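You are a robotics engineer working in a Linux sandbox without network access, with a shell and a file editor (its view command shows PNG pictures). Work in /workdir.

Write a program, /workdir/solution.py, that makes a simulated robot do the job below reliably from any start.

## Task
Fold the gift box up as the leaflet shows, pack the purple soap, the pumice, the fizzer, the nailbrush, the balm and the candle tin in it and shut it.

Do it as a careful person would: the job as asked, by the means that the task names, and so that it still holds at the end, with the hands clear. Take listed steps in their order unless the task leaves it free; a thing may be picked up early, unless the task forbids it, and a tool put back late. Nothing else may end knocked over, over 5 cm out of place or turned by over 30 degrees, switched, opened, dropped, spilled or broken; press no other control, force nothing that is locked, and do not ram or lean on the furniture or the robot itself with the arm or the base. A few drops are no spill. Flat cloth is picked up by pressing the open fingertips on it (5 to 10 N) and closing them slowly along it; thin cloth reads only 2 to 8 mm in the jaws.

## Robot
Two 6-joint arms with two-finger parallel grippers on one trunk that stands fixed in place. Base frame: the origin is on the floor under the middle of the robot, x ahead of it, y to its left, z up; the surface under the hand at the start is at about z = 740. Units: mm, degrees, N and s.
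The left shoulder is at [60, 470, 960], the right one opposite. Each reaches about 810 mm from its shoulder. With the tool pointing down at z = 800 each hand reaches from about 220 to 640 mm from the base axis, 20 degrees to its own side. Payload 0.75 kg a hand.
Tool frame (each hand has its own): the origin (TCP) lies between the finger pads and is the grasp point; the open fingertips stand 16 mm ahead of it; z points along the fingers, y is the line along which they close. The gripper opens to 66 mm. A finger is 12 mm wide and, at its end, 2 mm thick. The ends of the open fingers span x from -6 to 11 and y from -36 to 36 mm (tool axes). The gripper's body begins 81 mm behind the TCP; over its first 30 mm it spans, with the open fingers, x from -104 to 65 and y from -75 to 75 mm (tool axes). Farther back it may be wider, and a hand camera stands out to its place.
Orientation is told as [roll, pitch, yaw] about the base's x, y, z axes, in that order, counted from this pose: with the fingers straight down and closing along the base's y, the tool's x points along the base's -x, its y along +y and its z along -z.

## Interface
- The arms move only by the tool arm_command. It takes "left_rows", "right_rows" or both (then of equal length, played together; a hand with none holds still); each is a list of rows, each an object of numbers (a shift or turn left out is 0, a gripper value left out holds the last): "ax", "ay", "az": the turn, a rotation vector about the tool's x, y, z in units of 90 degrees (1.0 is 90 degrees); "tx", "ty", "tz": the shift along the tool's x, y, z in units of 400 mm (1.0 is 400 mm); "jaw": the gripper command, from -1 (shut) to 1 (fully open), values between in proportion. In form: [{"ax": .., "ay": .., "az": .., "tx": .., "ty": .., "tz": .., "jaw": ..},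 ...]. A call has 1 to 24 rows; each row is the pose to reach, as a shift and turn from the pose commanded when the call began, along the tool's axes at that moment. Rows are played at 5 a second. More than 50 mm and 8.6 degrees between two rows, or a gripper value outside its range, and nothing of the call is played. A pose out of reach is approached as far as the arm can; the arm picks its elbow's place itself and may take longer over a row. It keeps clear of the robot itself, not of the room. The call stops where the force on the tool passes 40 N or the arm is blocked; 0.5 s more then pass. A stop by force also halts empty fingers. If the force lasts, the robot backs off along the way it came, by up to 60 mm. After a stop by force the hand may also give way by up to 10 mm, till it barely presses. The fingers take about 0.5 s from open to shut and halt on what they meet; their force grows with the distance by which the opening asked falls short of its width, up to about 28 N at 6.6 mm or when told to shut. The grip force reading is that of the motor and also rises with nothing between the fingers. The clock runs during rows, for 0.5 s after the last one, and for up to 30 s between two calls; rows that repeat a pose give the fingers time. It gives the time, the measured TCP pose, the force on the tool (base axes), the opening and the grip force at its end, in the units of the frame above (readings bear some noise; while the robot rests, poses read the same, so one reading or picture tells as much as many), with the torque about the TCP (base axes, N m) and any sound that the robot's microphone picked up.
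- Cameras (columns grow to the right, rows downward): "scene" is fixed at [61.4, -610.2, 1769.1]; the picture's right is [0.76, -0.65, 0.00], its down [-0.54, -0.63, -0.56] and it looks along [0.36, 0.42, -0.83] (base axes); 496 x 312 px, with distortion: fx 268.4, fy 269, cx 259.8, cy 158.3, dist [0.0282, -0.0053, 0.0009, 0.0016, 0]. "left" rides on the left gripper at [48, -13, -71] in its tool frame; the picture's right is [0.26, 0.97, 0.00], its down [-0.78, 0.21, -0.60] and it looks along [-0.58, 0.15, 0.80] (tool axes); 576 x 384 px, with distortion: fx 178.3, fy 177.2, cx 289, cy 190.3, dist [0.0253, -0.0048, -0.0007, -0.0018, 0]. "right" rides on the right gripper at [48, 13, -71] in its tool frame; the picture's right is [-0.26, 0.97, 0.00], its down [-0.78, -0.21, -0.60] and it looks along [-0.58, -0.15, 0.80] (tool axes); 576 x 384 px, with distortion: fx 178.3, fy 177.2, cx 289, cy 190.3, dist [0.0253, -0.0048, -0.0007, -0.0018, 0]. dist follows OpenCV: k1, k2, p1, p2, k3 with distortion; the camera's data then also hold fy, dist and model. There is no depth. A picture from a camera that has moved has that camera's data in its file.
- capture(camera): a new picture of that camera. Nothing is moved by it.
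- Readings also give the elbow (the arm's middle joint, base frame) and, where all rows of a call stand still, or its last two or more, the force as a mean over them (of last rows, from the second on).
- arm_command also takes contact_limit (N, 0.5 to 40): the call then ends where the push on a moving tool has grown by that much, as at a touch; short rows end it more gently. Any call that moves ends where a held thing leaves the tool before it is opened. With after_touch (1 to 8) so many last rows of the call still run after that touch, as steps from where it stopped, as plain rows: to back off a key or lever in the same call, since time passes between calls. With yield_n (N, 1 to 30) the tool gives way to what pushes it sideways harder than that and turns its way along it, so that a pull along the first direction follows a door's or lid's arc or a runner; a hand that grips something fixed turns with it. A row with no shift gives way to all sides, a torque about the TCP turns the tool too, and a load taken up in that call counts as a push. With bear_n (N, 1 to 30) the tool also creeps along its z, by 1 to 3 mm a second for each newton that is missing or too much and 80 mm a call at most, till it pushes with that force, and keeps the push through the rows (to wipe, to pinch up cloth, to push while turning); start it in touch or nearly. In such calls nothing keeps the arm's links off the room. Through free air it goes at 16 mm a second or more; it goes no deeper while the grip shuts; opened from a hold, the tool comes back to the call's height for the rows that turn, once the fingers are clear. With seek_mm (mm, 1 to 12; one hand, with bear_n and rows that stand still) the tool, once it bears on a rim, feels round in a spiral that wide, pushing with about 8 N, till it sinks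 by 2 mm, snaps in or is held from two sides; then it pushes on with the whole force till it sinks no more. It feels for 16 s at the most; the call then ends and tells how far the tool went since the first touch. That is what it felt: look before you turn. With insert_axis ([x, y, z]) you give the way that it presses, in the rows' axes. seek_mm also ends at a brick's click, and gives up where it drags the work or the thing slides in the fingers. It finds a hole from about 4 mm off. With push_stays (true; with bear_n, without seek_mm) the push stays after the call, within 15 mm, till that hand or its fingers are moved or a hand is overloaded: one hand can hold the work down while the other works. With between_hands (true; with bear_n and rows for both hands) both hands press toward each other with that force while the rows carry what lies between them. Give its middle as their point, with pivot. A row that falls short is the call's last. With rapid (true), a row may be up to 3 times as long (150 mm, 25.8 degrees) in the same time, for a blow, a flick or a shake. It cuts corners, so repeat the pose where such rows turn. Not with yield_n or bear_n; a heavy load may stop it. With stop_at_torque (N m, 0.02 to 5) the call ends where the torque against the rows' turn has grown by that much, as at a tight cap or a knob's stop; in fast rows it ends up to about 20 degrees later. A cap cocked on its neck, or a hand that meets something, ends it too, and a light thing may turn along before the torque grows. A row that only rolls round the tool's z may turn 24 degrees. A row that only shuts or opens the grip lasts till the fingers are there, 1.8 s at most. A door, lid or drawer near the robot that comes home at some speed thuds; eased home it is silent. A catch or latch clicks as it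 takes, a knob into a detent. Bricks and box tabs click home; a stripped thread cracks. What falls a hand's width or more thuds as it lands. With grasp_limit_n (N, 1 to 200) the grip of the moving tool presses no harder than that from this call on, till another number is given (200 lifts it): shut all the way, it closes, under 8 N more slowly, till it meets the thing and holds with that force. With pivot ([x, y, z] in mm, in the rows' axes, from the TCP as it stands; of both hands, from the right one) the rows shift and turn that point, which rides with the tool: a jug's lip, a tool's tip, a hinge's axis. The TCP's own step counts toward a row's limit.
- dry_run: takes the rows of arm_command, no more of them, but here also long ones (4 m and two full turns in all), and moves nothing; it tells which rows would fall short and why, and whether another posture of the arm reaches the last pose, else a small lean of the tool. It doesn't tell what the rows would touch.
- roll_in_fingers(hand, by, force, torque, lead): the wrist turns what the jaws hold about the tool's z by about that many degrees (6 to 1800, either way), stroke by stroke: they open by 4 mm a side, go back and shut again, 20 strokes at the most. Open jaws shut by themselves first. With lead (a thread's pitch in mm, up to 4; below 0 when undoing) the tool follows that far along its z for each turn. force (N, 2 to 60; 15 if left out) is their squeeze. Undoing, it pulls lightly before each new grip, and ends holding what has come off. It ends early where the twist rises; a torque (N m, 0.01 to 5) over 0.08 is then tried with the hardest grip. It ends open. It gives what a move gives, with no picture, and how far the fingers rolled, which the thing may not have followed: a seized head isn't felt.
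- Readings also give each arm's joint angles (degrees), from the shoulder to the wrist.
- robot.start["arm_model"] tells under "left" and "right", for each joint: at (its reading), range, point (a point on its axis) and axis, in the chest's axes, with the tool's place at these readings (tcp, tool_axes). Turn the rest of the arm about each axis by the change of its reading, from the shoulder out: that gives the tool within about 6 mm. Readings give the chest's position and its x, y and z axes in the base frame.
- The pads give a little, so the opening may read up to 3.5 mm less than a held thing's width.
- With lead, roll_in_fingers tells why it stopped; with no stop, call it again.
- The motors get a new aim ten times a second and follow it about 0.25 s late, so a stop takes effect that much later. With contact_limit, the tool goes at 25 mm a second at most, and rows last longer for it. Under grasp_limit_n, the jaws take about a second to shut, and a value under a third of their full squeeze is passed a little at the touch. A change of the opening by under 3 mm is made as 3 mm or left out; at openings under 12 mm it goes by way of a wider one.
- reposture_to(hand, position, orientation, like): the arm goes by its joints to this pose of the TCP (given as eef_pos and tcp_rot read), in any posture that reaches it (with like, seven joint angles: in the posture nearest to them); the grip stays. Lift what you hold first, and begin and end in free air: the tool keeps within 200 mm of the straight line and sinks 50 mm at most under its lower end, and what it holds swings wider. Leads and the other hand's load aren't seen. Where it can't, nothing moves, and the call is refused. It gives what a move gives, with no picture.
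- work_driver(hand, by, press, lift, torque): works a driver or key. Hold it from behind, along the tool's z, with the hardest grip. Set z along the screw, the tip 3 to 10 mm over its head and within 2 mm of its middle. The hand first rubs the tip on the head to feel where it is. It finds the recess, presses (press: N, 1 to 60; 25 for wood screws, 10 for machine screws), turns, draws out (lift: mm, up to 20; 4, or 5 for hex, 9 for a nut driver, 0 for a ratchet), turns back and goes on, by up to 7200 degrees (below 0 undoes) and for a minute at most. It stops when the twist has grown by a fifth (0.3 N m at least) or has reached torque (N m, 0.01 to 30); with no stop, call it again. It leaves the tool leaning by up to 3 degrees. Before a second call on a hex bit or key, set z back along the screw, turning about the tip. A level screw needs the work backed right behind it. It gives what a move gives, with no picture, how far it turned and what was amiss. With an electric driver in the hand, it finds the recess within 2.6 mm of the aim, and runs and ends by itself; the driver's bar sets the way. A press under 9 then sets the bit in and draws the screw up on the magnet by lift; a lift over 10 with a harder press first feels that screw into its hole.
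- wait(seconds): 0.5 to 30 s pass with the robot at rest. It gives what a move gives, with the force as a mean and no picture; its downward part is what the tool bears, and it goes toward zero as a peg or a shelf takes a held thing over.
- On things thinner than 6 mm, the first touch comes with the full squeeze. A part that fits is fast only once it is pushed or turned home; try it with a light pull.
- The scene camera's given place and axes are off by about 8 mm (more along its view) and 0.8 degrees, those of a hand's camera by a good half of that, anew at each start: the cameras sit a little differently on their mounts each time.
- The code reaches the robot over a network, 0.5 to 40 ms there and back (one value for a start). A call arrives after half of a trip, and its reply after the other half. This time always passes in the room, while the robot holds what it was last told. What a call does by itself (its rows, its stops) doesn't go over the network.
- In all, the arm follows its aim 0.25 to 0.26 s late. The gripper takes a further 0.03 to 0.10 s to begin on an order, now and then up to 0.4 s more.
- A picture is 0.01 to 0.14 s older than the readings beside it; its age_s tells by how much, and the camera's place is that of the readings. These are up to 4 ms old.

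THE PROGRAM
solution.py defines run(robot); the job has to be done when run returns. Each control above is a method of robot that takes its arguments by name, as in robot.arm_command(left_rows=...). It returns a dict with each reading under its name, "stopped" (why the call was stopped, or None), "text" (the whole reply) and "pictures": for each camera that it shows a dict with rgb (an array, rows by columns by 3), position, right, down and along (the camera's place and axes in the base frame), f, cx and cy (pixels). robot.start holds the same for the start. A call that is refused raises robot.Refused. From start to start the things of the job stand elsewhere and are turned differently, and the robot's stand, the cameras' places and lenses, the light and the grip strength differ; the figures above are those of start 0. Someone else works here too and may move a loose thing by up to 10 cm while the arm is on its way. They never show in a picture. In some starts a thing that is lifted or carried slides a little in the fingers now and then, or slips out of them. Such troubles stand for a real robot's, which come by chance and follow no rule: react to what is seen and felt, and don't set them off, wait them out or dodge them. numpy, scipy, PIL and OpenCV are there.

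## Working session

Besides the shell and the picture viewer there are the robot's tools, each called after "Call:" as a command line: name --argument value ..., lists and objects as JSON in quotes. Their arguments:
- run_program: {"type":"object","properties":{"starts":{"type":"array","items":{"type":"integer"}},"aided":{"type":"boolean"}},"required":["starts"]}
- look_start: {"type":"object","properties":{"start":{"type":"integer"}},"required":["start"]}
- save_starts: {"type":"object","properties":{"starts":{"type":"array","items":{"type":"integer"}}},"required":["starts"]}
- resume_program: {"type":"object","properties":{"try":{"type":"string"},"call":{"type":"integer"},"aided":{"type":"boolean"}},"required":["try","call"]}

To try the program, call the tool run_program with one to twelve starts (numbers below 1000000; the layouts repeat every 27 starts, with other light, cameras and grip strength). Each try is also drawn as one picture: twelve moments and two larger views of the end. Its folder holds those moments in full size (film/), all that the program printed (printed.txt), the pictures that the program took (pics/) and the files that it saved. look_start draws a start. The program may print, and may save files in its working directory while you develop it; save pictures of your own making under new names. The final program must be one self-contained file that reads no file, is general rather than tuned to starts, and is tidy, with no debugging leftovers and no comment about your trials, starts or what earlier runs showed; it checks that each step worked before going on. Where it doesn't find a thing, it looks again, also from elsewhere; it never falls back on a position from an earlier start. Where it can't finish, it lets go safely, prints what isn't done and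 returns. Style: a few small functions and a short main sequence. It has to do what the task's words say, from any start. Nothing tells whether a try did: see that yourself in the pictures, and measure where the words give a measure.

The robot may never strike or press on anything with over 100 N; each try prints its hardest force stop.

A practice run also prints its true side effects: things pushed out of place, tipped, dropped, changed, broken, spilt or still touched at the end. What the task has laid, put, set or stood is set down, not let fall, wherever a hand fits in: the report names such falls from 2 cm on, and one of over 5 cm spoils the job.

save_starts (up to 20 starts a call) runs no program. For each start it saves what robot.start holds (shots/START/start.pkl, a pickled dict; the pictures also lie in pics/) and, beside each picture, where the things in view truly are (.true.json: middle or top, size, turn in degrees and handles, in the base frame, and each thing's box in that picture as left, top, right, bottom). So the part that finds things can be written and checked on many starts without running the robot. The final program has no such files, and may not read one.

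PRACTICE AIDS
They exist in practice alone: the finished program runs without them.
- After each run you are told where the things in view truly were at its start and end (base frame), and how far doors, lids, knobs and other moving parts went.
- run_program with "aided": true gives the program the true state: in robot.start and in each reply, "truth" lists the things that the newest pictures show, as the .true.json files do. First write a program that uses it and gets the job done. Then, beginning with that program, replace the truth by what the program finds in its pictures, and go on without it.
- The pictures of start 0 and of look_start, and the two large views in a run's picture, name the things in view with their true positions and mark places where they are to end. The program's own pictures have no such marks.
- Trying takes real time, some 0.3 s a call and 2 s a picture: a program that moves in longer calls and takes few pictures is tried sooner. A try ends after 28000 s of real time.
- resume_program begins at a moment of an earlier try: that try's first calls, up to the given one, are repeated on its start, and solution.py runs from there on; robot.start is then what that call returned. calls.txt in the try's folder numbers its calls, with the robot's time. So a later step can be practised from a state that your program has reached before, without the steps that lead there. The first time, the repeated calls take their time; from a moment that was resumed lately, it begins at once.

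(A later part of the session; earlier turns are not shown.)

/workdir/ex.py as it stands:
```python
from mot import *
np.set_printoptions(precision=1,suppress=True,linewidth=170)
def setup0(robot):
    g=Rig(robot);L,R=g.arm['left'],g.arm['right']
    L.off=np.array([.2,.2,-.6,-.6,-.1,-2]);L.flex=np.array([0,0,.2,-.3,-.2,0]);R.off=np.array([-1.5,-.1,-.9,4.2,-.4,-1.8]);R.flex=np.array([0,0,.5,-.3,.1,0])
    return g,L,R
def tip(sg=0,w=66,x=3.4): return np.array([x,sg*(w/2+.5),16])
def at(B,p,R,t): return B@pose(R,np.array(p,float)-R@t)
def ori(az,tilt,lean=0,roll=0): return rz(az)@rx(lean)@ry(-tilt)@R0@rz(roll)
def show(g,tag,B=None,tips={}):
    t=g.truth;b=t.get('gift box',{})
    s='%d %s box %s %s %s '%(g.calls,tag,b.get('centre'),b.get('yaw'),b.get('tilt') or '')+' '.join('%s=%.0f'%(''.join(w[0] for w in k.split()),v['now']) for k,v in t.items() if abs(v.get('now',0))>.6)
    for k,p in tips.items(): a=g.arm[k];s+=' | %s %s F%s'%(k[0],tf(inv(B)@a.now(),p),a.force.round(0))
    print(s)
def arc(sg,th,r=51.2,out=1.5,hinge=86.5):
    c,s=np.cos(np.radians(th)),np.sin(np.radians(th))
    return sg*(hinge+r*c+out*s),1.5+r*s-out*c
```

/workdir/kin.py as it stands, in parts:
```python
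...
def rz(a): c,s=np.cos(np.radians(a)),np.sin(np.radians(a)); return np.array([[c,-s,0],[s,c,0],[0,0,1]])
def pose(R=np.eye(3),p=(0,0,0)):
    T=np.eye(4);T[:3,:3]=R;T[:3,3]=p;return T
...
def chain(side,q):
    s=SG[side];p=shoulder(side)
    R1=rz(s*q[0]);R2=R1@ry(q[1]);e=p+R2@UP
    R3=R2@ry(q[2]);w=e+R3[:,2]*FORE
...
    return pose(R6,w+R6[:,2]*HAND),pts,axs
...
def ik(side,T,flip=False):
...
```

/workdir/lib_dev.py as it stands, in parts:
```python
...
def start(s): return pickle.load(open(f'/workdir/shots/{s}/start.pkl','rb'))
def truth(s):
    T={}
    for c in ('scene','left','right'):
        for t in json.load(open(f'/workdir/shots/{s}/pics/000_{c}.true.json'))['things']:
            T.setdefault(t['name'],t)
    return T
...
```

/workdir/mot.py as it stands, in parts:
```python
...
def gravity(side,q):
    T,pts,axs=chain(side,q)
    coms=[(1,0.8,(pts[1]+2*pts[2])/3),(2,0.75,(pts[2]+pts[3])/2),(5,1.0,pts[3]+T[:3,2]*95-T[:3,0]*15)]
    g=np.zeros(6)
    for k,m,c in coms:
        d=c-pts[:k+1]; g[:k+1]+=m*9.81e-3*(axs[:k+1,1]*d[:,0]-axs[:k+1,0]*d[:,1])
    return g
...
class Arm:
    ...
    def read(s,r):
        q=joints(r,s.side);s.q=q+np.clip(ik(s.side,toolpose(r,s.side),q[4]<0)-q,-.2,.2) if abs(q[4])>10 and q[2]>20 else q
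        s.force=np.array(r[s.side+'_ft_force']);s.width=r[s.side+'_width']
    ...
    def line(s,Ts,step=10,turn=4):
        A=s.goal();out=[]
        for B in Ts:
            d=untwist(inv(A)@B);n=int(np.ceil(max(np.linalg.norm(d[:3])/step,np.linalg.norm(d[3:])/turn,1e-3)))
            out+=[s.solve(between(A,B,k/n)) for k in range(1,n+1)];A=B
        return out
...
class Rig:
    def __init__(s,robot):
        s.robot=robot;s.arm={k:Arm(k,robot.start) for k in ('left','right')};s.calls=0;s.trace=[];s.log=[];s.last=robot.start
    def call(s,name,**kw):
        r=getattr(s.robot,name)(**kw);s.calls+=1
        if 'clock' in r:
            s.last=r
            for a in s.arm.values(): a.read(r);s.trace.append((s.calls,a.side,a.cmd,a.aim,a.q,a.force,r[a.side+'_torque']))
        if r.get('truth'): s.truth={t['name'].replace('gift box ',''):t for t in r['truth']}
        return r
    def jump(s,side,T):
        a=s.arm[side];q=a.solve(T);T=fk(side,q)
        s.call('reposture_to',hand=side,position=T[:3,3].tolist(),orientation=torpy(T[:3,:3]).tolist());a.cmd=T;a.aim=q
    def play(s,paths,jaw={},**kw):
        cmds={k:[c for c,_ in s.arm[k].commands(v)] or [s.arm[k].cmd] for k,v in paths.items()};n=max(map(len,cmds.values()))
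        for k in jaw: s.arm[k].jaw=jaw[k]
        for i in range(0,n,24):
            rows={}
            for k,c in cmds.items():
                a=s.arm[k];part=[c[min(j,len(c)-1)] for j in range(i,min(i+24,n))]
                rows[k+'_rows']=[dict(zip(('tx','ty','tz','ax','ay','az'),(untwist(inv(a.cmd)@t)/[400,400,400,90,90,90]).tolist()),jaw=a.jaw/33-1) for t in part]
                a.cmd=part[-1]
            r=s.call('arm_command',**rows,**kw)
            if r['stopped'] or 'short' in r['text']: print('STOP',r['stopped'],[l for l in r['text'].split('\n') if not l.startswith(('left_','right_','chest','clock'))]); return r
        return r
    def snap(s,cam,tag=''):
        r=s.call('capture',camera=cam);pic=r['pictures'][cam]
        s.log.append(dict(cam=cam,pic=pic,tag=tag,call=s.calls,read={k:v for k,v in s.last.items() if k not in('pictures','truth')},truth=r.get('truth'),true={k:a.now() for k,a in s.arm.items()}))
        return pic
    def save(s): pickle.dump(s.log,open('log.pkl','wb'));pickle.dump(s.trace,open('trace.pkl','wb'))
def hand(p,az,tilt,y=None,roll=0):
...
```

Call:
run_program --starts '[0]' --aided true

```text
start 0: the program ran to its end; ended at 74 s after 39 calls; force stops 0; side effects: gift box is still touched; picture: runs/009_start0/film.png
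truly, at the start (base frame, mm): gift box middle [390.0, 13.0, 741.0], turned 12.0 degrees; purple soap middle [550.0, 255.0, 750.0], turned 81.0 degrees; gift box inside top [389.0, 14.0, 743.0], turned 12.0 degrees; pumice middle [572.0, 496.0, 750.0], turned 145.0 degrees; fizzer middle [681.0, -171.0, 749.0], turned 29.0 degrees; nailbrush middle [674.0, -369.0, 751.0], turned 100.0 degrees; balm middle [423.0, 543.0, 749.0], turned 128.0 degrees; candle tin middle [529.0, -372.0, 749.0], turned -107.0 degrees; gift box left back ear middle [256.0, 104.0, 741.0], turned to 0.0 degrees (shut 90.0, open 0.0); gift box back wall middle [365.0, 127.0, 741.0], turned to -0.0 degrees (shut 90.0, open 0.0); gift box left lid wing middle [242.0, 219.0, 741.0], turned to 0.0 degrees (shut 90.0, open 0.0); gift box left side middle [280.0, -11.0, 741.0], turned to 0.0 degrees (shut 90.0, open 0.0); gift box lid middle [342.0, 237.0, 741.0], turned to 0.0 degrees (shut 90.0, open 0.0); gift box right back ear middle [475.0, 150.0, 741.0], turned to 0.0 degrees (shut 90.0, open 0.0); gift box right lid wing middle [441.0, 261.0, 741.0], turned to 0.0 degrees (shut 90.0, open 0.0); gift box lid flap middle [320.0, 342.0, 741.0], turned to 0.0 degrees (shut 90.0, open 0.0)
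truly, at the end (base frame, mm): gift box middle [393.0, 8.0, 741.0], turned 12.0 degrees; purple soap middle [550.0, 255.0, 750.0], turned 81.0 degrees; gift box inside top [392.0, 10.0, 743.0], turned 12.0 degrees; pumice middle [572.0, 496.0, 750.0], turned 145.0 degrees; fizzer middle [681.0, -171.0, 749.0], turned 29.0 degrees; nailbrush middle [674.0, -369.0, 751.0], turned 100.0 degrees; balm middle [423.0, 543.0, 749.0], turned 128.0 degrees; candle tin middle [529.0, -372.0, 749.0], turned -107.0 degrees; gift box back wall middle [368.0, 123.0, 741.0], turned to 0.0 degrees (shut 90.0, open 0.0); gift box left side middle [283.0, -15.0, 742.0], turned to 1.1 degrees (shut 90.0, open 0.0); gift box left front ear middle [308.0, -130.0, 742.0], turned to -0.0 degrees (shut 90.0, open 0.0); gift box right side middle [502.0, 32.0, 742.0], turned to 0.0 degrees (shut 90.0, open 0.0); gift box right back ear middle [478.0, 146.0, 742.0], turned to 0.0 degrees (shut 90.0, open 0.0); gift box left back ear middle [259.0, 99.0, 742.0], turned to 0.0 degrees (shut 90.0, open 0.0); gift box front wall middle [417.0, -107.0, 741.0], turned to -0.0 degrees (shut 90.0, open 0.0); gift box wall top middle [423.0, -135.0, 742.0], turned to -0.0 degrees (shut 90.0, open 0.0)
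truly, parts that move: gift box left back ear turns from 90 (shut) to 0 (open) degrees: 0 at the start, 0 to 0 on the way, 0 at the end; gift box back wall turns from 90 (shut) to 0 (open) degrees: -0 at the start, -0 to -0 on the way, 0 at the end; gift box left lid wing turns from 90 (shut) to 0 (open) degrees: 0 at the start, 0 to 0 on the way, 0 at the end; gift box left side turns from 90 (shut) to 0 (open) degrees: 0 at the start, 0 to 1.2 on the way, 1.1 at the end; gift box lid turns from 90 (shut) to 0 (open) degrees: 0 at the start, 0 to 0 on the way, -0 at the end; gift box right back ear turns from 90 (shut) to 0 (open) degrees: 0 at the start, 0 to 0 on the way, 0 at the end; gift box right lid wing turns from 90 (shut) to 0 (open) degrees: 0 at the start, 0 to 0 on the way, 0 at the end; gift box lid flap turns from 90 (shut) to 0 (open) degrees: 0 at the start, 0 to 0 on the way, 0 at the end
91.0, 11.0, 741.0] 12.0   | l [ 0.8 48.3  1.6] F[-4.  5.  9.] | r [-145.9  -30.2   -1. ] F[-3. -7.  7.]
10 u-141 box [391.0, 10.0, 741.0] 12.0   | l [ 1.  48.   1.6] F[-4.  5. 10.] | r [-144.5  -29.1   -1. ] F[-4. -6.  5.]
11 u-137 box [391.0, 10.0, 741.0] 12.0   | l [ 1.1 47.9  1.6] F[-4.  5.  8.] | r [-141.2  -27.6   -1. ] F[-5. -5.  2.]
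12 u-133 box [391.0, 10.0, 741.0] 12.0   | l [ 1.2 47.7  1.6] F[-4.  5. 10.] | r [-138.5  -27.3   -1.2] F[-6. -5.  4.]
13 th3 box [391.0, 10.0, 741.0] 12.0  ls=1 | l [ 1.2 47.6  1.6] F[-3.  5.  7.] | r [-137.5  -28.5    2.2] F[ 2.  4. -4.]
14 th6 box [392.0, 10.0, 741.0] 12.0  ls=1 | l [ 1.2 47.5  1.7] F[-4.  4.  8.] | r [-133.7  -31.     5.2] F[ 3.  3. -6.]
15 th10 box [392.0, 10.0, 741.0] 12.0  ls=1 | l [ 1.3 47.3  1.7] F[-3.  4.  8.] | r [-132.   -29.7    9.8] F[ 0.  2. -5.]
16 th15 box [392.0, 10.0, 741.0] 12.0  ls=1 | l [ 1.4 47.2  1.7] F[-3.  4.  8.] | r [-132.5  -30.9   12.2] F[-0.  0. -4.]
17 th20 box [392.0, 10.0, 741.0] 12.0  ls=1 | l [ 1.4 47.2  1.7] F[-4.  4.  8.] | r [-131.2  -30.9   16.1] F[ 0. -0. -4.]
18 th30 box [392.0, 9.0, 741.0] 12.0  ls=1 | l [ 1.5 47.1  1.7] F[-2.  3.  7.] | r [-128.2  -30.4   23.1] F[-1.  1. -5.]
21 to60 box [392.0, 9.0, 741.0] 12.0  ls=1 | l [ 1.8 46.8  1.9] F[-3.  4.  6.] | r [-108.5  -30.    35.8] F[-1.  0. -5.]
23 back box [392.0, 9.0, 741.0] 12.0  ls=1 | l [ 1.9 46.7  1.9] F[-2.  4.  7.] | r [-124.   -30.8   14.8] F[0. 0. 3.]
24 to90 box [392.0, 9.0, 741.0] 12.0  ls=1 | l [ 1.9 46.4  1.9] F[-2.  3.  7.] | r [-88.4 -30.6  41.7] F[-3. -5.  2.]
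26 back box [392.0, 9.0, 741.0] 12.0  ls=1 | l [ 2.  46.3  1.9] F[-1.  3.  7.] | r [-124.   -30.    14.2] F[1. 2. 2.]
27 to110 box [392.0, 9.0, 741.0] 12.0  ls=1 | l [ 1.9 46.2  1.8] F[-2.  2.  7.] | r [-75.4 -30.5  39. ] F[-4. -5.  2.]
29 back box [392.0, 9.0, 741.0] 12.0  ls=1 | l [ 1.7 46.1  1.7] F[-2.  4.  8.] | r [-121.8  -30.8   21. ] F[2. 1. 2.]
30 to130 box [392.0, 8.0, 741.0] 12.0  ls=1 | l [ 1.9 45.9  1.7] F[-2.  3.  7.] | r [-63.2 -31.   33.4] F[-6. -5.  1.]
32 back box [392.0, 8.0, 741.0] 12.0  ls=1 | l [ 1.9 45.9  1.7] F[-1.  2.  7.] | r [-113.2  -29.6   30.8] F[1. 2. 2.]
33 to150 box [392.0, 8.0, 741.0] 12.0  ls=1 | l [ 2.  45.8  1.8] F[-2.  2.  6.] | r [-53.7 -29.7  22.4] F[-4. -5.  2.]
35 back box [392.0, 8.0, 741.0] 12.0  ls=1 | l [ 2.  45.7  1.8] F[-2.  2.  6.] | r [-100.   -29.7   38.5] F[ 5.  6. -4.]
36 wait box [393.0, 8.0, 741.0] 12.0  ls=1 | l [ 2.1 45.5  1.7] F[-1.  2.  7.] | r [-101.   -30.4   41.1] F[ 2.  2. -2.]
```

```bash
cd /workdir; python3 - <<'E'
s=open('mot.py').read()
s=s.replace("        if r.get('truth'):","        s.states[s.calls]={k:dict(a.__dict__) for k,a in s.arm.items()}\n        if r.get('truth'):").replace("s.calls=0;","s.calls=0;s.states={};")
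s=s.replace("def save(s):","def load(s,run,call):\n        st=pickle.load(open('/workdir/runs/%s/states.pkl'%run,'rb'));s.states={k:v for k,v in st.items() if k<=call};s.calls=call\n        for k,a in s.arm.items(): a.__dict__.update(st[call][k])\n        s.truth={t['name'].replace('gift box ',''):t for t in s.robot.start.get('truth',[])}\n    def save(s): pickle.dump(s.states,open('states.pkl','wb'));")
s=s.replace("            r=s.call('arm_command'","            r=s.call('arm_command'")
open('mot.py','w').write(s)
s=open('ex.py').read()
s+='''
def boxpose(g):
    b=g.truth['gift box'];return pose(rz(b['yaw']),b['centre'][:2]+[740])
'''
s=s.replace("    for k,p in tips.items():","    B=boxpose(g)\n    for k,p in tips.items():").replace("'%d %s box %s %s %s '%(g.calls,tag,b.get('centre'),","'%d %s %s %s %s '%(g.calls,tag,b.get('centre')[:2],")
open('ex.py','w').write(s)
E
cat > solution.py <<'E'
import sys; sys.path.insert(0,'/workdir')
from ex import *
def run(robot):
    g,L,R=setup0(robot);B=pose(rz(12),[390,13,740])
    RL=ori(-80,42);RR=ori(90,32,-12)
    tl=tip(0,0,8.4);tr=tip(1,66,8.4)
    g.jump('left',at(B,[0,50,120],RL,tl));g.jump('right',at(B,[-146,-30,100],RR,tr))
    g.play({'left':L.line([at(B,[0,50,20],RL,tl),at(B,[0,50,-8],RL,tl)]),'right':R.line([at(B,[-146,-30,20],RR,tr)])},jaw={'left':0})
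    g.snap('right');S=lambda t:show(g,t,B,{'left':tl,'right':tr});S('above');B=boxpose(g)
    g.play({'right':R.line([at(B,[-146,-30,-3],RR,tr)],4)});S('z')
    for u in (-137,-133,-130,-127):
        g.play({'right':R.line([at(B,[u,-30,-2],RR,tr)],3)});S('u%d'%u)
    g.snap('right')
    for th in (2,4,6,10,15,20,30):
        u,z=arc(-1,th,41);g.play({'right':R.line([at(B,[u,-30,z],RR,tr)],3)});S('th%d'%th)
    g.snap('right')
    prev=30
    for top in (60,90,110,130,150):
        if g.truth['left side']['now']<10: break
        P=lambda th,r=40:at(B,[arc(-1,th,r)[0],-30,arc(-1,th,r)[1]],RR,tr)
        g.play({'right':R.line([P(t) for t in range(prev,top+1,10)],6)});S('to%d'%top)
        g.snap('right')
        prev=max(20,top-80);g.play({'right':R.line([P(t) for t in range(top,prev-1,-10)],8)});S('back')
    g.call('wait',seconds=10);S('wait');g.snap('right');g.snap('left')
    g.save()
E
cat > stiff.py <<'E'
from mot import *
import sys
np.set_printoptions(precision=2,suppress=True,linewidth=170)
D=[]
for run in sys.argv[1:]:
  for c,side,cmd,aim,q,F,M in pickle.load(open('runs/%s/trace.pkl'%run,'rb'))[6:]:
    T,p,a=chain(side,q);tau=np.cross(a,(T[:3,3]-p)/1e3)@F+a@M
    if q[4]>12: D.append((q-ik(side,cmd),tau,gravity(side,q)))
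E,tau,G=map(np.array,zip(*D))
for j in range(6):
    A=np.c_[E[:,j],G[:,j]];x=np.linalg.lstsq(A,tau[:,j],rcond=None)[0];print(j,'Nm/deg',x,'res',np.std(A@x-tau[:,j]).round(2),np.std(tau[:,j]).round(2))
E
python3 stiff.py 009_start0
```

```text
0 Nm/deg [2. 0.] res 0.32 0.42
1 Nm/deg [ 2.2  -0.25] res 0.84 1.82
2 Nm/deg [ 2.73 -0.4 ] res 0.62 1.09
3 Nm/deg [-0.02  0.19] res 0.11 0.11
4 Nm/deg [ 0.33 -0.7 ] res 0.47 0.45
5 Nm/deg [-0.05 -0.48] res 0.05 0.05
```

Call:
run_program --starts '[0]' --aided true

```text
start 0: the program ran to its end; ended at 31 s after 21 calls; force stops 0; side effects: gift box is still touched; picture: runs/010_start0/film.png
truly, at the start (base frame, mm): gift box middle [390.0, 13.0, 741.0], turned 12.0 degrees; purple soap middle [550.0, 255.0, 750.0], turned 81.0 degrees; gift box inside top [389.0, 14.0, 743.0], turned 12.0 degrees; pumice middle [572.0, 496.0, 750.0], turned 145.0 degrees; fizzer middle [681.0, -171.0, 749.0], turned 29.0 degrees; nailbrush middle [674.0, -369.0, 751.0], turned 100.0 degrees; balm middle [423.0, 543.0, 749.0], turned 128.0 degrees; candle tin middle [529.0, -372.0, 749.0], turned -107.0 degrees; gift box left back ear middle [256.0, 104.0, 741.0], turned to 0.0 degrees (shut 90.0, open 0.0); gift box back wall middle [365.0, 127.0, 741.0], turned to -0.0 degrees (shut 90.0, open 0.0); gift box left lid wing middle [242.0, 219.0, 741.0], turned to 0.0 degrees (shut 90.0, open 0.0); gift box left side middle [280.0, -11.0, 741.0], turned to 0.0 degrees (shut 90.0, open 0.0); gift box lid middle [342.0, 237.0, 741.0], turned to 0.0 degrees (shut 90.0, open 0.0); gift box right back ear middle [475.0, 150.0, 741.0], turned to 0.0 degrees (shut 90.0, open 0.0); gift box right lid wing middle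 [441.0, 261.0, 741.0], turned to 0.0 degrees (shut 90.0, open 0.0); gift box lid flap middle [320.0, 342.0, 741.0], turned to 0.0 degrees (shut 90.0, open 0.0)
truly, at the end (base frame, mm): gift box middle [395.0, 7.0, 741.0], turned 12.0 degrees; purple soap middle [550.0, 255.0, 750.0], turned 81.0 degrees; gift box inside top [395.0, 9.0, 743.0], turned 12.0 degrees; pumice middle [572.0, 496.0, 750.0], turned 145.0 degrees; fizzer middle [681.0, -171.0, 749.0], turned 29.0 degrees; nailbrush middle [674.0, -369.0, 751.0], turned 100.0 degrees; balm middle [423.0, 543.0, 749.0], turned 128.0 degrees; candle tin middle [529.0, -372.0, 749.0], turned -107.0 degrees; gift box left side middle [286.0, -17.0, 742.0], turned to 1.2 degrees (shut 90.0, open 0.0); gift box back wall middle [370.0, 122.0, 741.0], turned to 0.0 degrees (shut 90.0, open 0.0); gift box left front ear middle [311.0, -132.0, 742.0], turned to -0.0 degrees (shut 90.0, open 0.0); gift box right side middle [505.0, 31.0, 742.0], turned to 0.1 degrees (shut 90.0, open 0.0); gift box left back ear middle [261.0, 97.0, 742.0], turned to 0.1 degrees (shut 90.0, open 0.0); gift box right back ear middle [479.0, 145.0, 742.0], turned to 0.1 degrees (shut 90.0, open 0.0); gift box front wall middle [421.0, -107.0, 742.0], turned to 0.1 degrees (shut 90.0, open 0.0); gift box wall top middle [427.0, -135.0, 742.0], turned to -0.0 degrees (shut 90.0, open 0.0)
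truly, parts that move: gift box left back ear turns from 90 (shut) to 0 (open) degrees: 0 at the start, 0 to 0.1 on the way, 0.1 at the end; gift box back wall turns from 90 (shut) to 0 (open) degrees: -0 at the start, -0 to -0 on the way, 0 at the end; gift box left lid wing turns from 90 (shut) to 0 (open) degrees: 0 at the start, 0 to 0 on the way, 0 at the end; gift box left side turns from 90 (shut) to 0 (open) degrees: 0 at the start, 0 to 2.2 on the way, 1.2 at the end; gift box lid turns from 90 (shut) to 0 (open) degrees: 0 at the start, 0 to 0 on the way, -0 at the end; gift box right back ear turns from 90 (shut) to 0 (open) degrees: 0 at the start, 0 to 0.1 on the way, 0.1 at the end; gift box right lid wing turns from 90 (shut) to 0 (open) degrees: 0 at the start, 0 to 0 on the way, 0 at the end; gift box lid flap turns from 90 (shut) to 0 (open) degrees: 0 at the start, 0 to 0 on the way, 0 at the end
4 above [393.0, 8.0] 12.0   | l [-0.4 51.3  1.5] F[-5.  6. 14.] | r [-147.6  -24.7   19.8] F[0. 0. 1.]
5 z [393.0, 8.0] 12.0   | l [-0.1 51.   1.4] F[-5.  6. 14.] | r [-145.6  -29.3   -0.7] F[-1. -2.  8.]
6 u-137 [393.0, 8.0] 12.0   | l [ 0.  50.7  1.4] F[-6.  5. 12.] | r [-142.4  -28.    -0.8] F[-6. -7.  7.]
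7 u-133 [393.0, 8.0] 12.0   | l [-0.3 50.5  1.4] F[-4.  5. 13.] | r [-139.4  -27.1   -1.1] F[-6. -6.  6.]
8 u-130 [393.0, 8.0] 12.0   | l [-0.  50.5  1.4] F[-4.  4. 11.] | r [-137.7  -27.1   -1.3] F[ -9. -10.  11.]
9 u-127 [394.0, 8.0] 12.0   | l [-0.3 50.7  1.4] F[-3.  4. 12.] | r [-138.2  -26.    -1.3] F[ -8. -10.  10.]
11 th2 [394.0, 8.0] 12.0   | l [-0.3 50.6  1.5] F[-4.  4. 10.] | r [-137.9  -27.    -0.7] F[ 0.  4. -5.]
12 th4 [394.0, 8.0] 12.0  ls=2 | l [-0.2 50.5  1.5] F[-3.  3. 10.] | r [-137.8  -27.5    0.5] F[ 0.  3. -6.]
13 th6 [395.0, 8.0] 12.0  ls=2 | l [-1.1 50.5  1.5] F[-2.  3. 11.] | r [-138.5  -27.3    1.2] F[-0.  3. -7.]
14 th10 [395.0, 8.0] 12.0  ls=1 | l [-0.8 50.5  1.5] F[-3.  2. 10.] | r [-129.7  -29.8    7.2] F[-0.  0. -4.]
15 th15 [395.0, 8.0] 12.0  ls=1 | l [-0.8 50.5  1.5] F[-4.  5. 10.] | r [-128.8  -29.7   10.6] F[-0. -0. -5.]
16 th20 [395.0, 8.0] 12.0  ls=1 | l [-0.6 50.3  1.5] F[-4.  4. 10.] | r [-128.2  -29.9   13.3] F[-0.  0. -4.]
17 th30 [395.0, 8.0] 12.0  ls=1 | l [-0.6 50.3  1.5] F[-2.  3. 10.] | r [-125.8  -29.8   20.1] F[-1. -1. -4.]
19 wait [395.0, 7.0] 12.0  ls=1 | l [-0.3 50.9  1.5] F[-2.  3. 10.] | r [-123.3  -27.3   23.6] F[ 1.  1. -2.]
```

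```bash
cd /workdir; ls; wc -l *.py; cat kin.py mot.py
```

```text
__pycache__
cal1.py
cal2.py
dev0.py
ex.py
flatfit.py
geo.py
id1.py
kin.py
lib_dev.py
mot.py
pics
runs
shape1.py
shape2.py
shots
solution.py
start0
stiff.py
v
vw.py
   26 cal1.py
   34 cal2.py
   41 dev0.py
   21 ex.py
   40 flatfit.py
   24 geo.py
   28 id1.py
   55 kin.py
   15 lib_dev.py
   90 mot.py
   16 shape1.py
   52 shape2.py
   25 solution.py
   11 stiff.py
    7 vw.py
  485 total
import numpy as np, cv2
from scipy.spatial.transform import Rotation as Rot
R0=np.diag([-1.,1,-1])
def rpy(r): return Rot.from_euler('xyz',r,degrees=True).as_matrix()@R0
def torpy(R): return Rot.from_matrix(R@R0).as_euler('xyz',degrees=True)
def rx(a): c,s=np.cos(np.radians(a)),np.sin(np.radians(a)); return np.array([[1,0,0],[0,c,-s],[0,s,c]])
def ry(a): c,s=np.cos(np.radians(a)),np.sin(np.radians(a)); return np.array([[c,0,s],[0,1,0],[-s,0,c]])
def rz(a): c,s=np.cos(np.radians(a)),np.sin(np.radians(a)); return np.array([[c,-s,0],[s,c,0],[0,0,1]])
def pose(R=np.eye(3),p=(0,0,0)):
    T=np.eye(4);T[:3,:3]=R;T[:3,3]=p;return T
def inv(T): return pose(T[:3,:3].T,-T[:3,:3].T@T[:3,3])
def tf(T,P): return np.asarray(P,float)@T[:3,:3].T+T[:3,3]
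def twist(x): return pose(Rot.from_rotvec(x[3:6],degrees=True).as_matrix(),x[:3])
def untwist(T): return np.r_[T[:3,3],Rot.from_matrix(T[:3,:3]).as_rotvec(degrees=True)]
SG={'left':-1,'right':1}
UP=np.array([59.55,0,300.]);FORE=300.;HAND=199.75
LO=np.array([-175,-104,2,-175,-105,-175.]);HI=np.array([175,70,178,175,126,175.])
def shoulder(side): return np.array([60,-470.*SG[side],960])
def chain(side,q):
    s=SG[side];p=shoulder(side)
    R1=rz(s*q[0]);R2=R1@ry(q[1]);e=p+R2@UP
    R3=R2@ry(q[2]);w=e+R3[:,2]*FORE
    R4=R3@rz(s*q[3]);R5=R4@ry(q[4]);R6=R5@rz(s*q[5])
    pts=np.array([p,p,e,w,w,w]);axs=np.array([[0,0,s],R1[:,1],R1[:,1],s*R3[:,2],R4[:,1],s*R5[:,2]])
    return pose(R6,w+R6[:,2]*HAND),pts,axs
def fk(side,q): return chain(side,q)[0]
def ik(side,T,flip=False):
    s=SG[side];w=T[:3,3]-T[:3,2]*HAND-shoulder(side)
    a=np.degrees(np.arctan2(w[1],w[0]));r=np.hypot(w[0],w[1]);d=np.hypot(r,w[2])
    L=np.hypot(UP[0],UP[2]);b=np.degrees(np.arctan2(UP[0],UP[2]))
    if d>=L+FORE: return None
    up=np.degrees(np.arctan2(r,w[2])-np.arccos((L*L+d*d-FORE**2)/(2*L*d)))
    bend=180-np.degrees(np.arccos((L*L+FORE**2-d*d)/(2*L*FORE)))
    q1=up-b;q2=bend+b
    M=(rz(a)@ry(q1+q2)).T@T[:3,:3]
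    k=-1 if flip else 1
    q4=k*np.degrees(np.arccos(np.clip(M[2,2],-1,1)))
    q3=np.degrees(np.arctan2(k*M[1,2],k*M[0,2]));q5=np.degrees(np.arctan2(k*M[2,1],-k*M[2,0]))
    return np.array([s*a,q1,q2,s*q3,q4,s*q5])
def joints(r,side): return np.delete(r[side+'_joint angles'],2)
def toolpose(r,side): return pose(rpy(r[side+'_tcp_rot']),r[side+'_eef_pos'])
def campose(p): return pose(np.array([p['right'],p['down'],p['along']]).T,p['position'])
def project(pic,Pc):
    z=np.maximum(Pc[...,2],1e-3);x=Pc[...,0]/z;y=Pc[...,1]/z;k1,k2,p1,p2,_=pic['dist']
    r2=np.minimum(x*x+y*y,5);g=1+k1*r2+k2*r2*r2
    return np.stack([pic['cx']+pic['f']*(x*g+2*p1*x*y+p2*(r2+2*x*x)),pic['cy']+pic['fy']*(y*g+p1*(r2+2*y*y)+2*p2*x*y)],-1)
def rays(pic,px):
    K=np.array([[pic['f'],0,pic['cx']],[0,pic['fy'],pic['cy']],[0,0,1]])
    n=cv2.undistortPointsIter(np.asarray(px,float).reshape(-1,1,2),K,np.array(pic['dist'],float),None,None,(3,20,1e-6)).reshape(-1,2)
    return np.c_[n,np.ones(len(n))]
def topview(pic,C,B,box,z=3,k=3):
    u=np.arange(box[0],box[1],1/k);v=np.arange(box[3],box[2],-1/k)
    U,V=np.meshgrid(u,v);P=np.stack([U,V,np.full_like(U,z)],-1)
    px=project(pic,tf(inv(C)@B,P)).astype(np.float32)
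    return cv2.remap(pic['rgb'],px[...,0],px[...,1],cv2.INTER_CUBIC)
import pickle,os
from kin import *
def gravity(side,q):
    T,pts,axs=chain(side,q)
    coms=[(1,0.8,(pts[1]+2*pts[2])/3),(2,0.75,(pts[2]+pts[3])/2),(5,1.0,pts[3]+T[:3,2]*95-T[:3,0]*15)]
    g=np.zeros(6)
    for k,m,c in coms:
        d=c-pts[:k+1]; g[:k+1]+=m*9.81e-3*(axs[:k+1,1]*d[:,0]-axs[:k+1,0]*d[:,1])
    return g
SAG=np.array([0,.14,.11,.3,.3,0]);PLAY0=np.array([.1,.05,.2,.18,.22,.12]);PLAY1=np.array([0,.09,.06,0,0,0])
TIP=16.
def between(A,B,f):
    d=untwist(inv(A)@B)
    return pose(A[:3,:3]@Rot.from_rotvec(d[3:]*f,degrees=True).as_matrix(),A[:3,3]+(B[:3,3]-A[:3,3])*f)
class Arm:
    def __init__(s,side,r):
        s.side=side;s.off=np.zeros(6);s.flex=np.zeros(6);s.read(r);s.cmd=toolpose(r,side);s.aim=s.q.copy();s.way=np.zeros(6);s.jaw=66.
    def read(s,r):
        q=joints(r,s.side);s.q=q+np.clip(ik(s.side,toolpose(r,s.side),q[4]<0)-q,-.2,.2) if abs(q[4])>10 and q[2]>20 else q
        s.force=np.array(r[s.side+'_ft_force']);s.width=r[s.side+'_width']
    def true(s,q): return fk(s.side,q+s.off+s.flex*gravity(s.side,q))
    def now(s): return s.true(s.q)
    def goal(s): return s.true(s.aim)
    def solve(s,T):
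        q=ik(s.side,T)
        if q is None: raise ValueError('out of reach %s %s'%(s.side,T[:3,3]))
        q=q-s.off-s.flex*gravity(s.side,q)
        if (q<LO+2).any() or (q>HI-2).any() or q[2]<22: raise ValueError('joint limit %s %s %s'%(s.side,T[:3,3],q))
        return q
    def line(s,Ts,step=10,turn=4):
        A=s.goal();out=[]
        for B in Ts:
            d=untwist(inv(A)@B);n=int(np.ceil(max(np.linalg.norm(d[:3])/step,np.linalg.norm(d[3:])/turn,1e-3)))
            out+=[s.solve(between(A,B,k/n)) for k in range(1,n+1)];A=B
        return out
    def swing(s,T,step=35):
        q=s.solve(T);n=1
        while True:
            qs=[s.aim+(q-s.aim)*k/n for k in range(n+1)];Ts=[fk(s.side,x) for x in qs]
            d=np.array([untwist(inv(a)@b) for a,b in zip(Ts,Ts[1:])])
            f=max(np.linalg.norm(d[:,:3],axis=1).max()/step,np.linalg.norm(d[:,3:],axis=1).max()/7)
            if f<=1: return qs[1:]
            n=max(n+1,int(n*f))
    def command(s,q):
        g=gravity(s.side,q);return fk(s.side,q-SAG*g+s.way*(PLAY0+PLAY1*abs(g)))
    def commands(s,qs):
        out=[]
        for q in qs:
            d=q-s.aim;way=np.where(abs(d)>.01,np.sign(d),s.way);flip=(abs(way-s.way)[1:3]>.5).any();s.way=way
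            if flip: out.append((s.command(s.aim),s.aim))
            s.aim=q;out.append((s.command(q),q))
        return out
class Rig:
    def __init__(s,robot):
        s.robot=robot;s.arm={k:Arm(k,robot.start) for k in ('left','right')};s.calls=0;s.states={};s.trace=[];s.log=[];s.last=robot.start
    def call(s,name,**kw):
        r=getattr(s.robot,name)(**kw);s.calls+=1
        if 'clock' in r:
            s.last=r
            for a in s.arm.values(): a.read(r);s.trace.append((s.calls,a.side,a.cmd,a.aim,a.q,a.force,r[a.side+'_torque']))
        s.states[s.calls]={k:dict(a.__dict__) for k,a in s.arm.items()}
        if r.get('truth'): s.truth={t['name'].replace('gift box ',''):t for t in r['truth']}
        return r
    def jump(s,side,T):
        a=s.arm[side];q=a.solve(T);T=fk(side,q)
        s.call('reposture_to',hand=side,position=T[:3,3].tolist(),orientation=torpy(T[:3,:3]).tolist());a.cmd=T;a.aim=q
    def play(s,paths,jaw={},**kw):
        cmds={k:[c for c,_ in s.arm[k].commands(v)] or [s.arm[k].cmd] for k,v in paths.items()};n=max(map(len,cmds.values()))
        for k in jaw: s.arm[k].jaw=jaw[k]
        for i in range(0,n,24):
            rows={}
            for k,c in cmds.items():
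                a=s.arm[k];part=[c[min(j,len(c)-1)] for j in range(i,min(i+24,n))]
                rows[k+'_rows']=[dict(zip(('tx','ty','tz','ax','ay','az'),(untwist(inv(a.cmd)@t)/[400,400,400,90,90,90]).tolist()),jaw=a.jaw/33-1) for t in part]
                a.cmd=part[-1]
            r=s.call('arm_command',**rows,**kw)
            if r['stopped'] or 'short' in r['text']: print('STOP',r['stopped'],[l for l in r['text'].split('\n') if not l.startswith(('left_','right_','chest','clock'))]); return r
        return r
    def snap(s,cam,tag=''):
        r=s.call('capture',camera=cam);pic=r['pictures'][cam]
        s.log.append(dict(cam=cam,pic=pic,tag=tag,call=s.calls,read={k:v for k,v in s.last.items() if k not in('pictures','truth')},truth=r.get('truth'),true={k:a.now() for k,a in s.arm.items()}))
        return pic
    def load(s,run,call):
        st=pickle.load(open('/workdir/runs/%s/states.pkl'%run,'rb'));s.states={k:v for k,v in st.items() if k<=call};s.calls=call
        for k,a in s.arm.items(): a.__dict__.update(st[call][k])
        s.truth={t['name'].replace('gift box ',''):t for t in s.robot.start.get('truth',[])}
    def save(s): pickle.dump(s.states,open('states.pkl','wb')); pickle.dump(s.log,open('log.pkl','wb'));pickle.dump(s.trace,open('trace.pkl','wb'))
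def hand(p,az,tilt,y=None,roll=0):
    """tool pose: z leaning by tilt toward azimuth az, rolled about z"""
    return pose(rz(az)@ry(-tilt)@R0@rz(roll),p)
```

```bash
cd /workdir; cat ex.py geo.py solution.py vw.py lib_dev.py
```

```text
from mot import *
np.set_printoptions(precision=1,suppress=True,linewidth=170)
def setup0(robot):
    g=Rig(robot);L,R=g.arm['left'],g.arm['right']
    L.off=np.array([.2,.2,-.6,-.6,-.1,-2]);L.flex=np.array([0,0,.2,-.3,-.2,0]);R.off=np.array([-1.5,-.1,-.9,4.2,-.4,-1.8]);R.flex=np.array([0,0,.5,-.3,.1,0])
    return g,L,R
def tip(sg=0,w=66,x=3.4): return np.array([x,sg*(w/2+.5),16])
def at(B,p,R,t): return B@pose(R,np.array(p,float)-R@t)
def ori(az,tilt,lean=0,roll=0): return rz(az)@rx(lean)@ry(-tilt)@R0@rz(roll)
def show(g,tag,B=None,tips={}):
    t=g.truth;b=t.get('gift box',{})
    s='%d %s %s %s %s '%(g.calls,tag,b.get('centre')[:2],b.get('yaw'),b.get('tilt') or '')+' '.join('%s=%.0f'%(''.join(w[0] for w in k.split()),v['now']) for k,v in t.items() if abs(v.get('now',0))>.6)
    B=boxpose(g)
    for k,p in tips.items(): a=g.arm[k];s+=' | %s %s F%s'%(k[0],tf(inv(B)@a.now(),p),a.force.round(0))
    print(s)
def arc(sg,th,r=51.2,out=1.5,hinge=86.5):
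    c,s=np.cos(np.radians(th)),np.sin(np.radians(th))
    return sg*(hinge+r*c+out*s),1.5+r*s-out*c

def boxpose(g):
    b=g.truth['gift box'];return pose(rz(b['yaw']),b['centre'][:2]+[740])
from kin import *
from scipy.spatial import cKDTree
def hexa(a,b,n=5):
    """surface points of the solid between two rectangles (x0,x1,y0,y1,z)"""
    P=[];L=max(2,int(abs(a[4]-b[4])/n)+1)
    for k,f in enumerate(np.linspace(0,1,L)):
        x0,x1,y0,y1,z=np.array(a)*(1-f)+np.array(b)*f
        X,Y=np.meshgrid(np.linspace(x0,x1,max(2,int((x1-x0)/n)+2)),np.linspace(y0,y1,max(2,int((y1-y0)/n)+2)))
        m=np.ones(X.shape,bool)
        if 0<k<L-1: m[1:-1,1:-1]=False
        P.append(np.c_[X[m],Y[m],np.full(m.sum(),z)])
    return np.concatenate(P)
FING=np.concatenate([hexa((-1.7,8.4,0,1.5,16),(-26,27,6,25,-38),3),hexa((-26,27,6,25,-38),(-24,24,8,26,-52)),hexa((-20,20,8,27,-52),(-20,20,9,28,-74))])
BODY=np.concatenate([hexa((-22,22,-75,75,-74),(-22,22,-75,75,-94),7),hexa((-33,33,-75,75,-94),(-33,33,-75,75,-99),7),hexa((-38,16,-18,18,-99),(-38,16,-18,18,-135),7),hexa((-104,-90,-23,23,-97),(-113,-45,-23,23,-120),7),hexa((-113,-38,-23,23,-120),(-85,-38,-23,23,-140),7),hexa((-32,32,-32,32,-135),(-30,30,-30,30,-225),10)])
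def handpts(side,w,part='all'):
    F=np.r_[FING+[0,w/2,0],(FING+[0,w/2,0])*[1,-1,1]];y=13*SG[side]
    Bd=np.r_[BODY,hexa((36,64,y-12,y+12,-66),(22,64,y-12,y+12,-92),7)]
    return {'all':np.r_[F,Bd],'fingers':F,'body':Bd}[part]
def armpts(side,T,w):
    q=ik(side,T);_,p,_=chain(side,q);ring=np.array([[np.cos(a),np.sin(a)] for a in np.linspace(0,6.28,10)])*28
    d=p[3]-p[2];e=np.cross(d,[0,0,1]);e/=np.linalg.norm(e);f=np.cross(d,e)/300
    return np.r_[tf(T,handpts(side,w)),np.concatenate([p[2]+d*t+ring@[e,f] for t in np.linspace(0,1,25)])]
def gap(TL,wl,TR,wr): return cKDTree(armpts('left',TL,wl)).query(armpts('right',TR,wr))[0].min()
def lowest(side,T,w): return tf(T,handpts(side,w,'body'))[:,2].min()-740
import sys; sys.path.insert(0,'/workdir')
from ex import *
def run(robot):
    g,L,R=setup0(robot);B=pose(rz(12),[390,13,740])
    RL=ori(-80,42);RR=ori(90,32,-12)
    tl=tip(0,0,8.4);tr=tip(1,66,8.4)
    g.jump('left',at(B,[0,50,120],RL,tl));g.jump('right',at(B,[-146,-30,100],RR,tr))
    g.play({'left':L.line([at(B,[0,50,20],RL,tl),at(B,[0,50,-8],RL,tl)]),'right':R.line([at(B,[-146,-30,20],RR,tr)])},jaw={'left':0})
    g.snap('right');S=lambda t:show(g,t,B,{'left':tl,'right':tr});S('above');B=boxpose(g)
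    g.play({'right':R.line([at(B,[-146,-30,-3],RR,tr)],4)});S('z')
    for u in (-137,-133,-130,-127):
        g.play({'right':R.line([at(B,[u,-30,-2],RR,tr)],3)});S('u%d'%u)
    g.snap('right')
    for th in (2,4,6,10,15,20,30):
        u,z=arc(-1,th,41);g.play({'right':R.line([at(B,[u,-30,z],RR,tr)],3)});S('th%d'%th)
    g.snap('right')
    prev=30
    for top in (60,90,110,130,150):
        if g.truth['left side']['now']<10: break
        P=lambda th,r=40:at(B,[arc(-1,th,r)[0],-30,arc(-1,th,r)[1]],RR,tr)
        g.play({'right':R.line([P(t) for t in range(prev,top+1,10)],6)});S('to%d'%top)
        g.snap('right')
        prev=max(20,top-80);g.play({'right':R.line([P(t) for t in range(top,prev-1,-10)],8)});S('back')
    g.call('wait',seconds=10);S('wait');g.snap('right');g.snap('left')
    g.save()
import sys
from lib_dev import *
L=pickle.load(open('runs/%s/log.pkl'%sys.argv[1],'rb'));ix=eval(sys.argv[2]) if len(sys.argv)>2 else range(len(L));ims=[]
for i in ix:
    e=L[i];im=e['pic']['rgb'];im=cv2.rotate(im,cv2.ROTATE_180) if e['cam']!='scene' else cv2.resize(im,(576,384))
    im=(255*(im/255.)**.8).astype(np.uint8);cv2.putText(im,'%d %s c%d %s'%(i%len(L),e['cam'],e['call'],e['tag']),(5,378),0,.5,(255,255,0),1);ims.append(im)
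sheet(ims,int(sys.argv[3]) if len(sys.argv)>3 else 3,'v/a.png',float(sys.argv[4]) if len(sys.argv)>4 else 0.85)
import pickle,json,cv2,numpy as np
def start(s): return pickle.load(open(f'/workdir/shots/{s}/start.pkl','rb'))
def truth(s):
    T={}
    for c in ('scene','left','right'):
        for t in json.load(open(f'/workdir/shots/{s}/pics/000_{c}.true.json'))['things']:
            T.setdefault(t['name'],t)
    return T
def sheet(ims,cols,path,scale=1):
    h,w=ims[0].shape[:2]
    rows=(len(ims)+cols-1)//cols
    out=np.zeros((rows*h,cols*w,3),np.uint8)
    for i,im in enumerate(ims): out[i//cols*h:i//cols*h+im.shape[0],i%cols*w:i%cols*w+im.shape[1]]=im[:h,:w]
    if scale!=1: out=cv2.resize(out,None,fx=scale,fy=scale,interpolation=cv2.INTER_CUBIC)
    cv2.imwrite(path,out[...,::-1])
```

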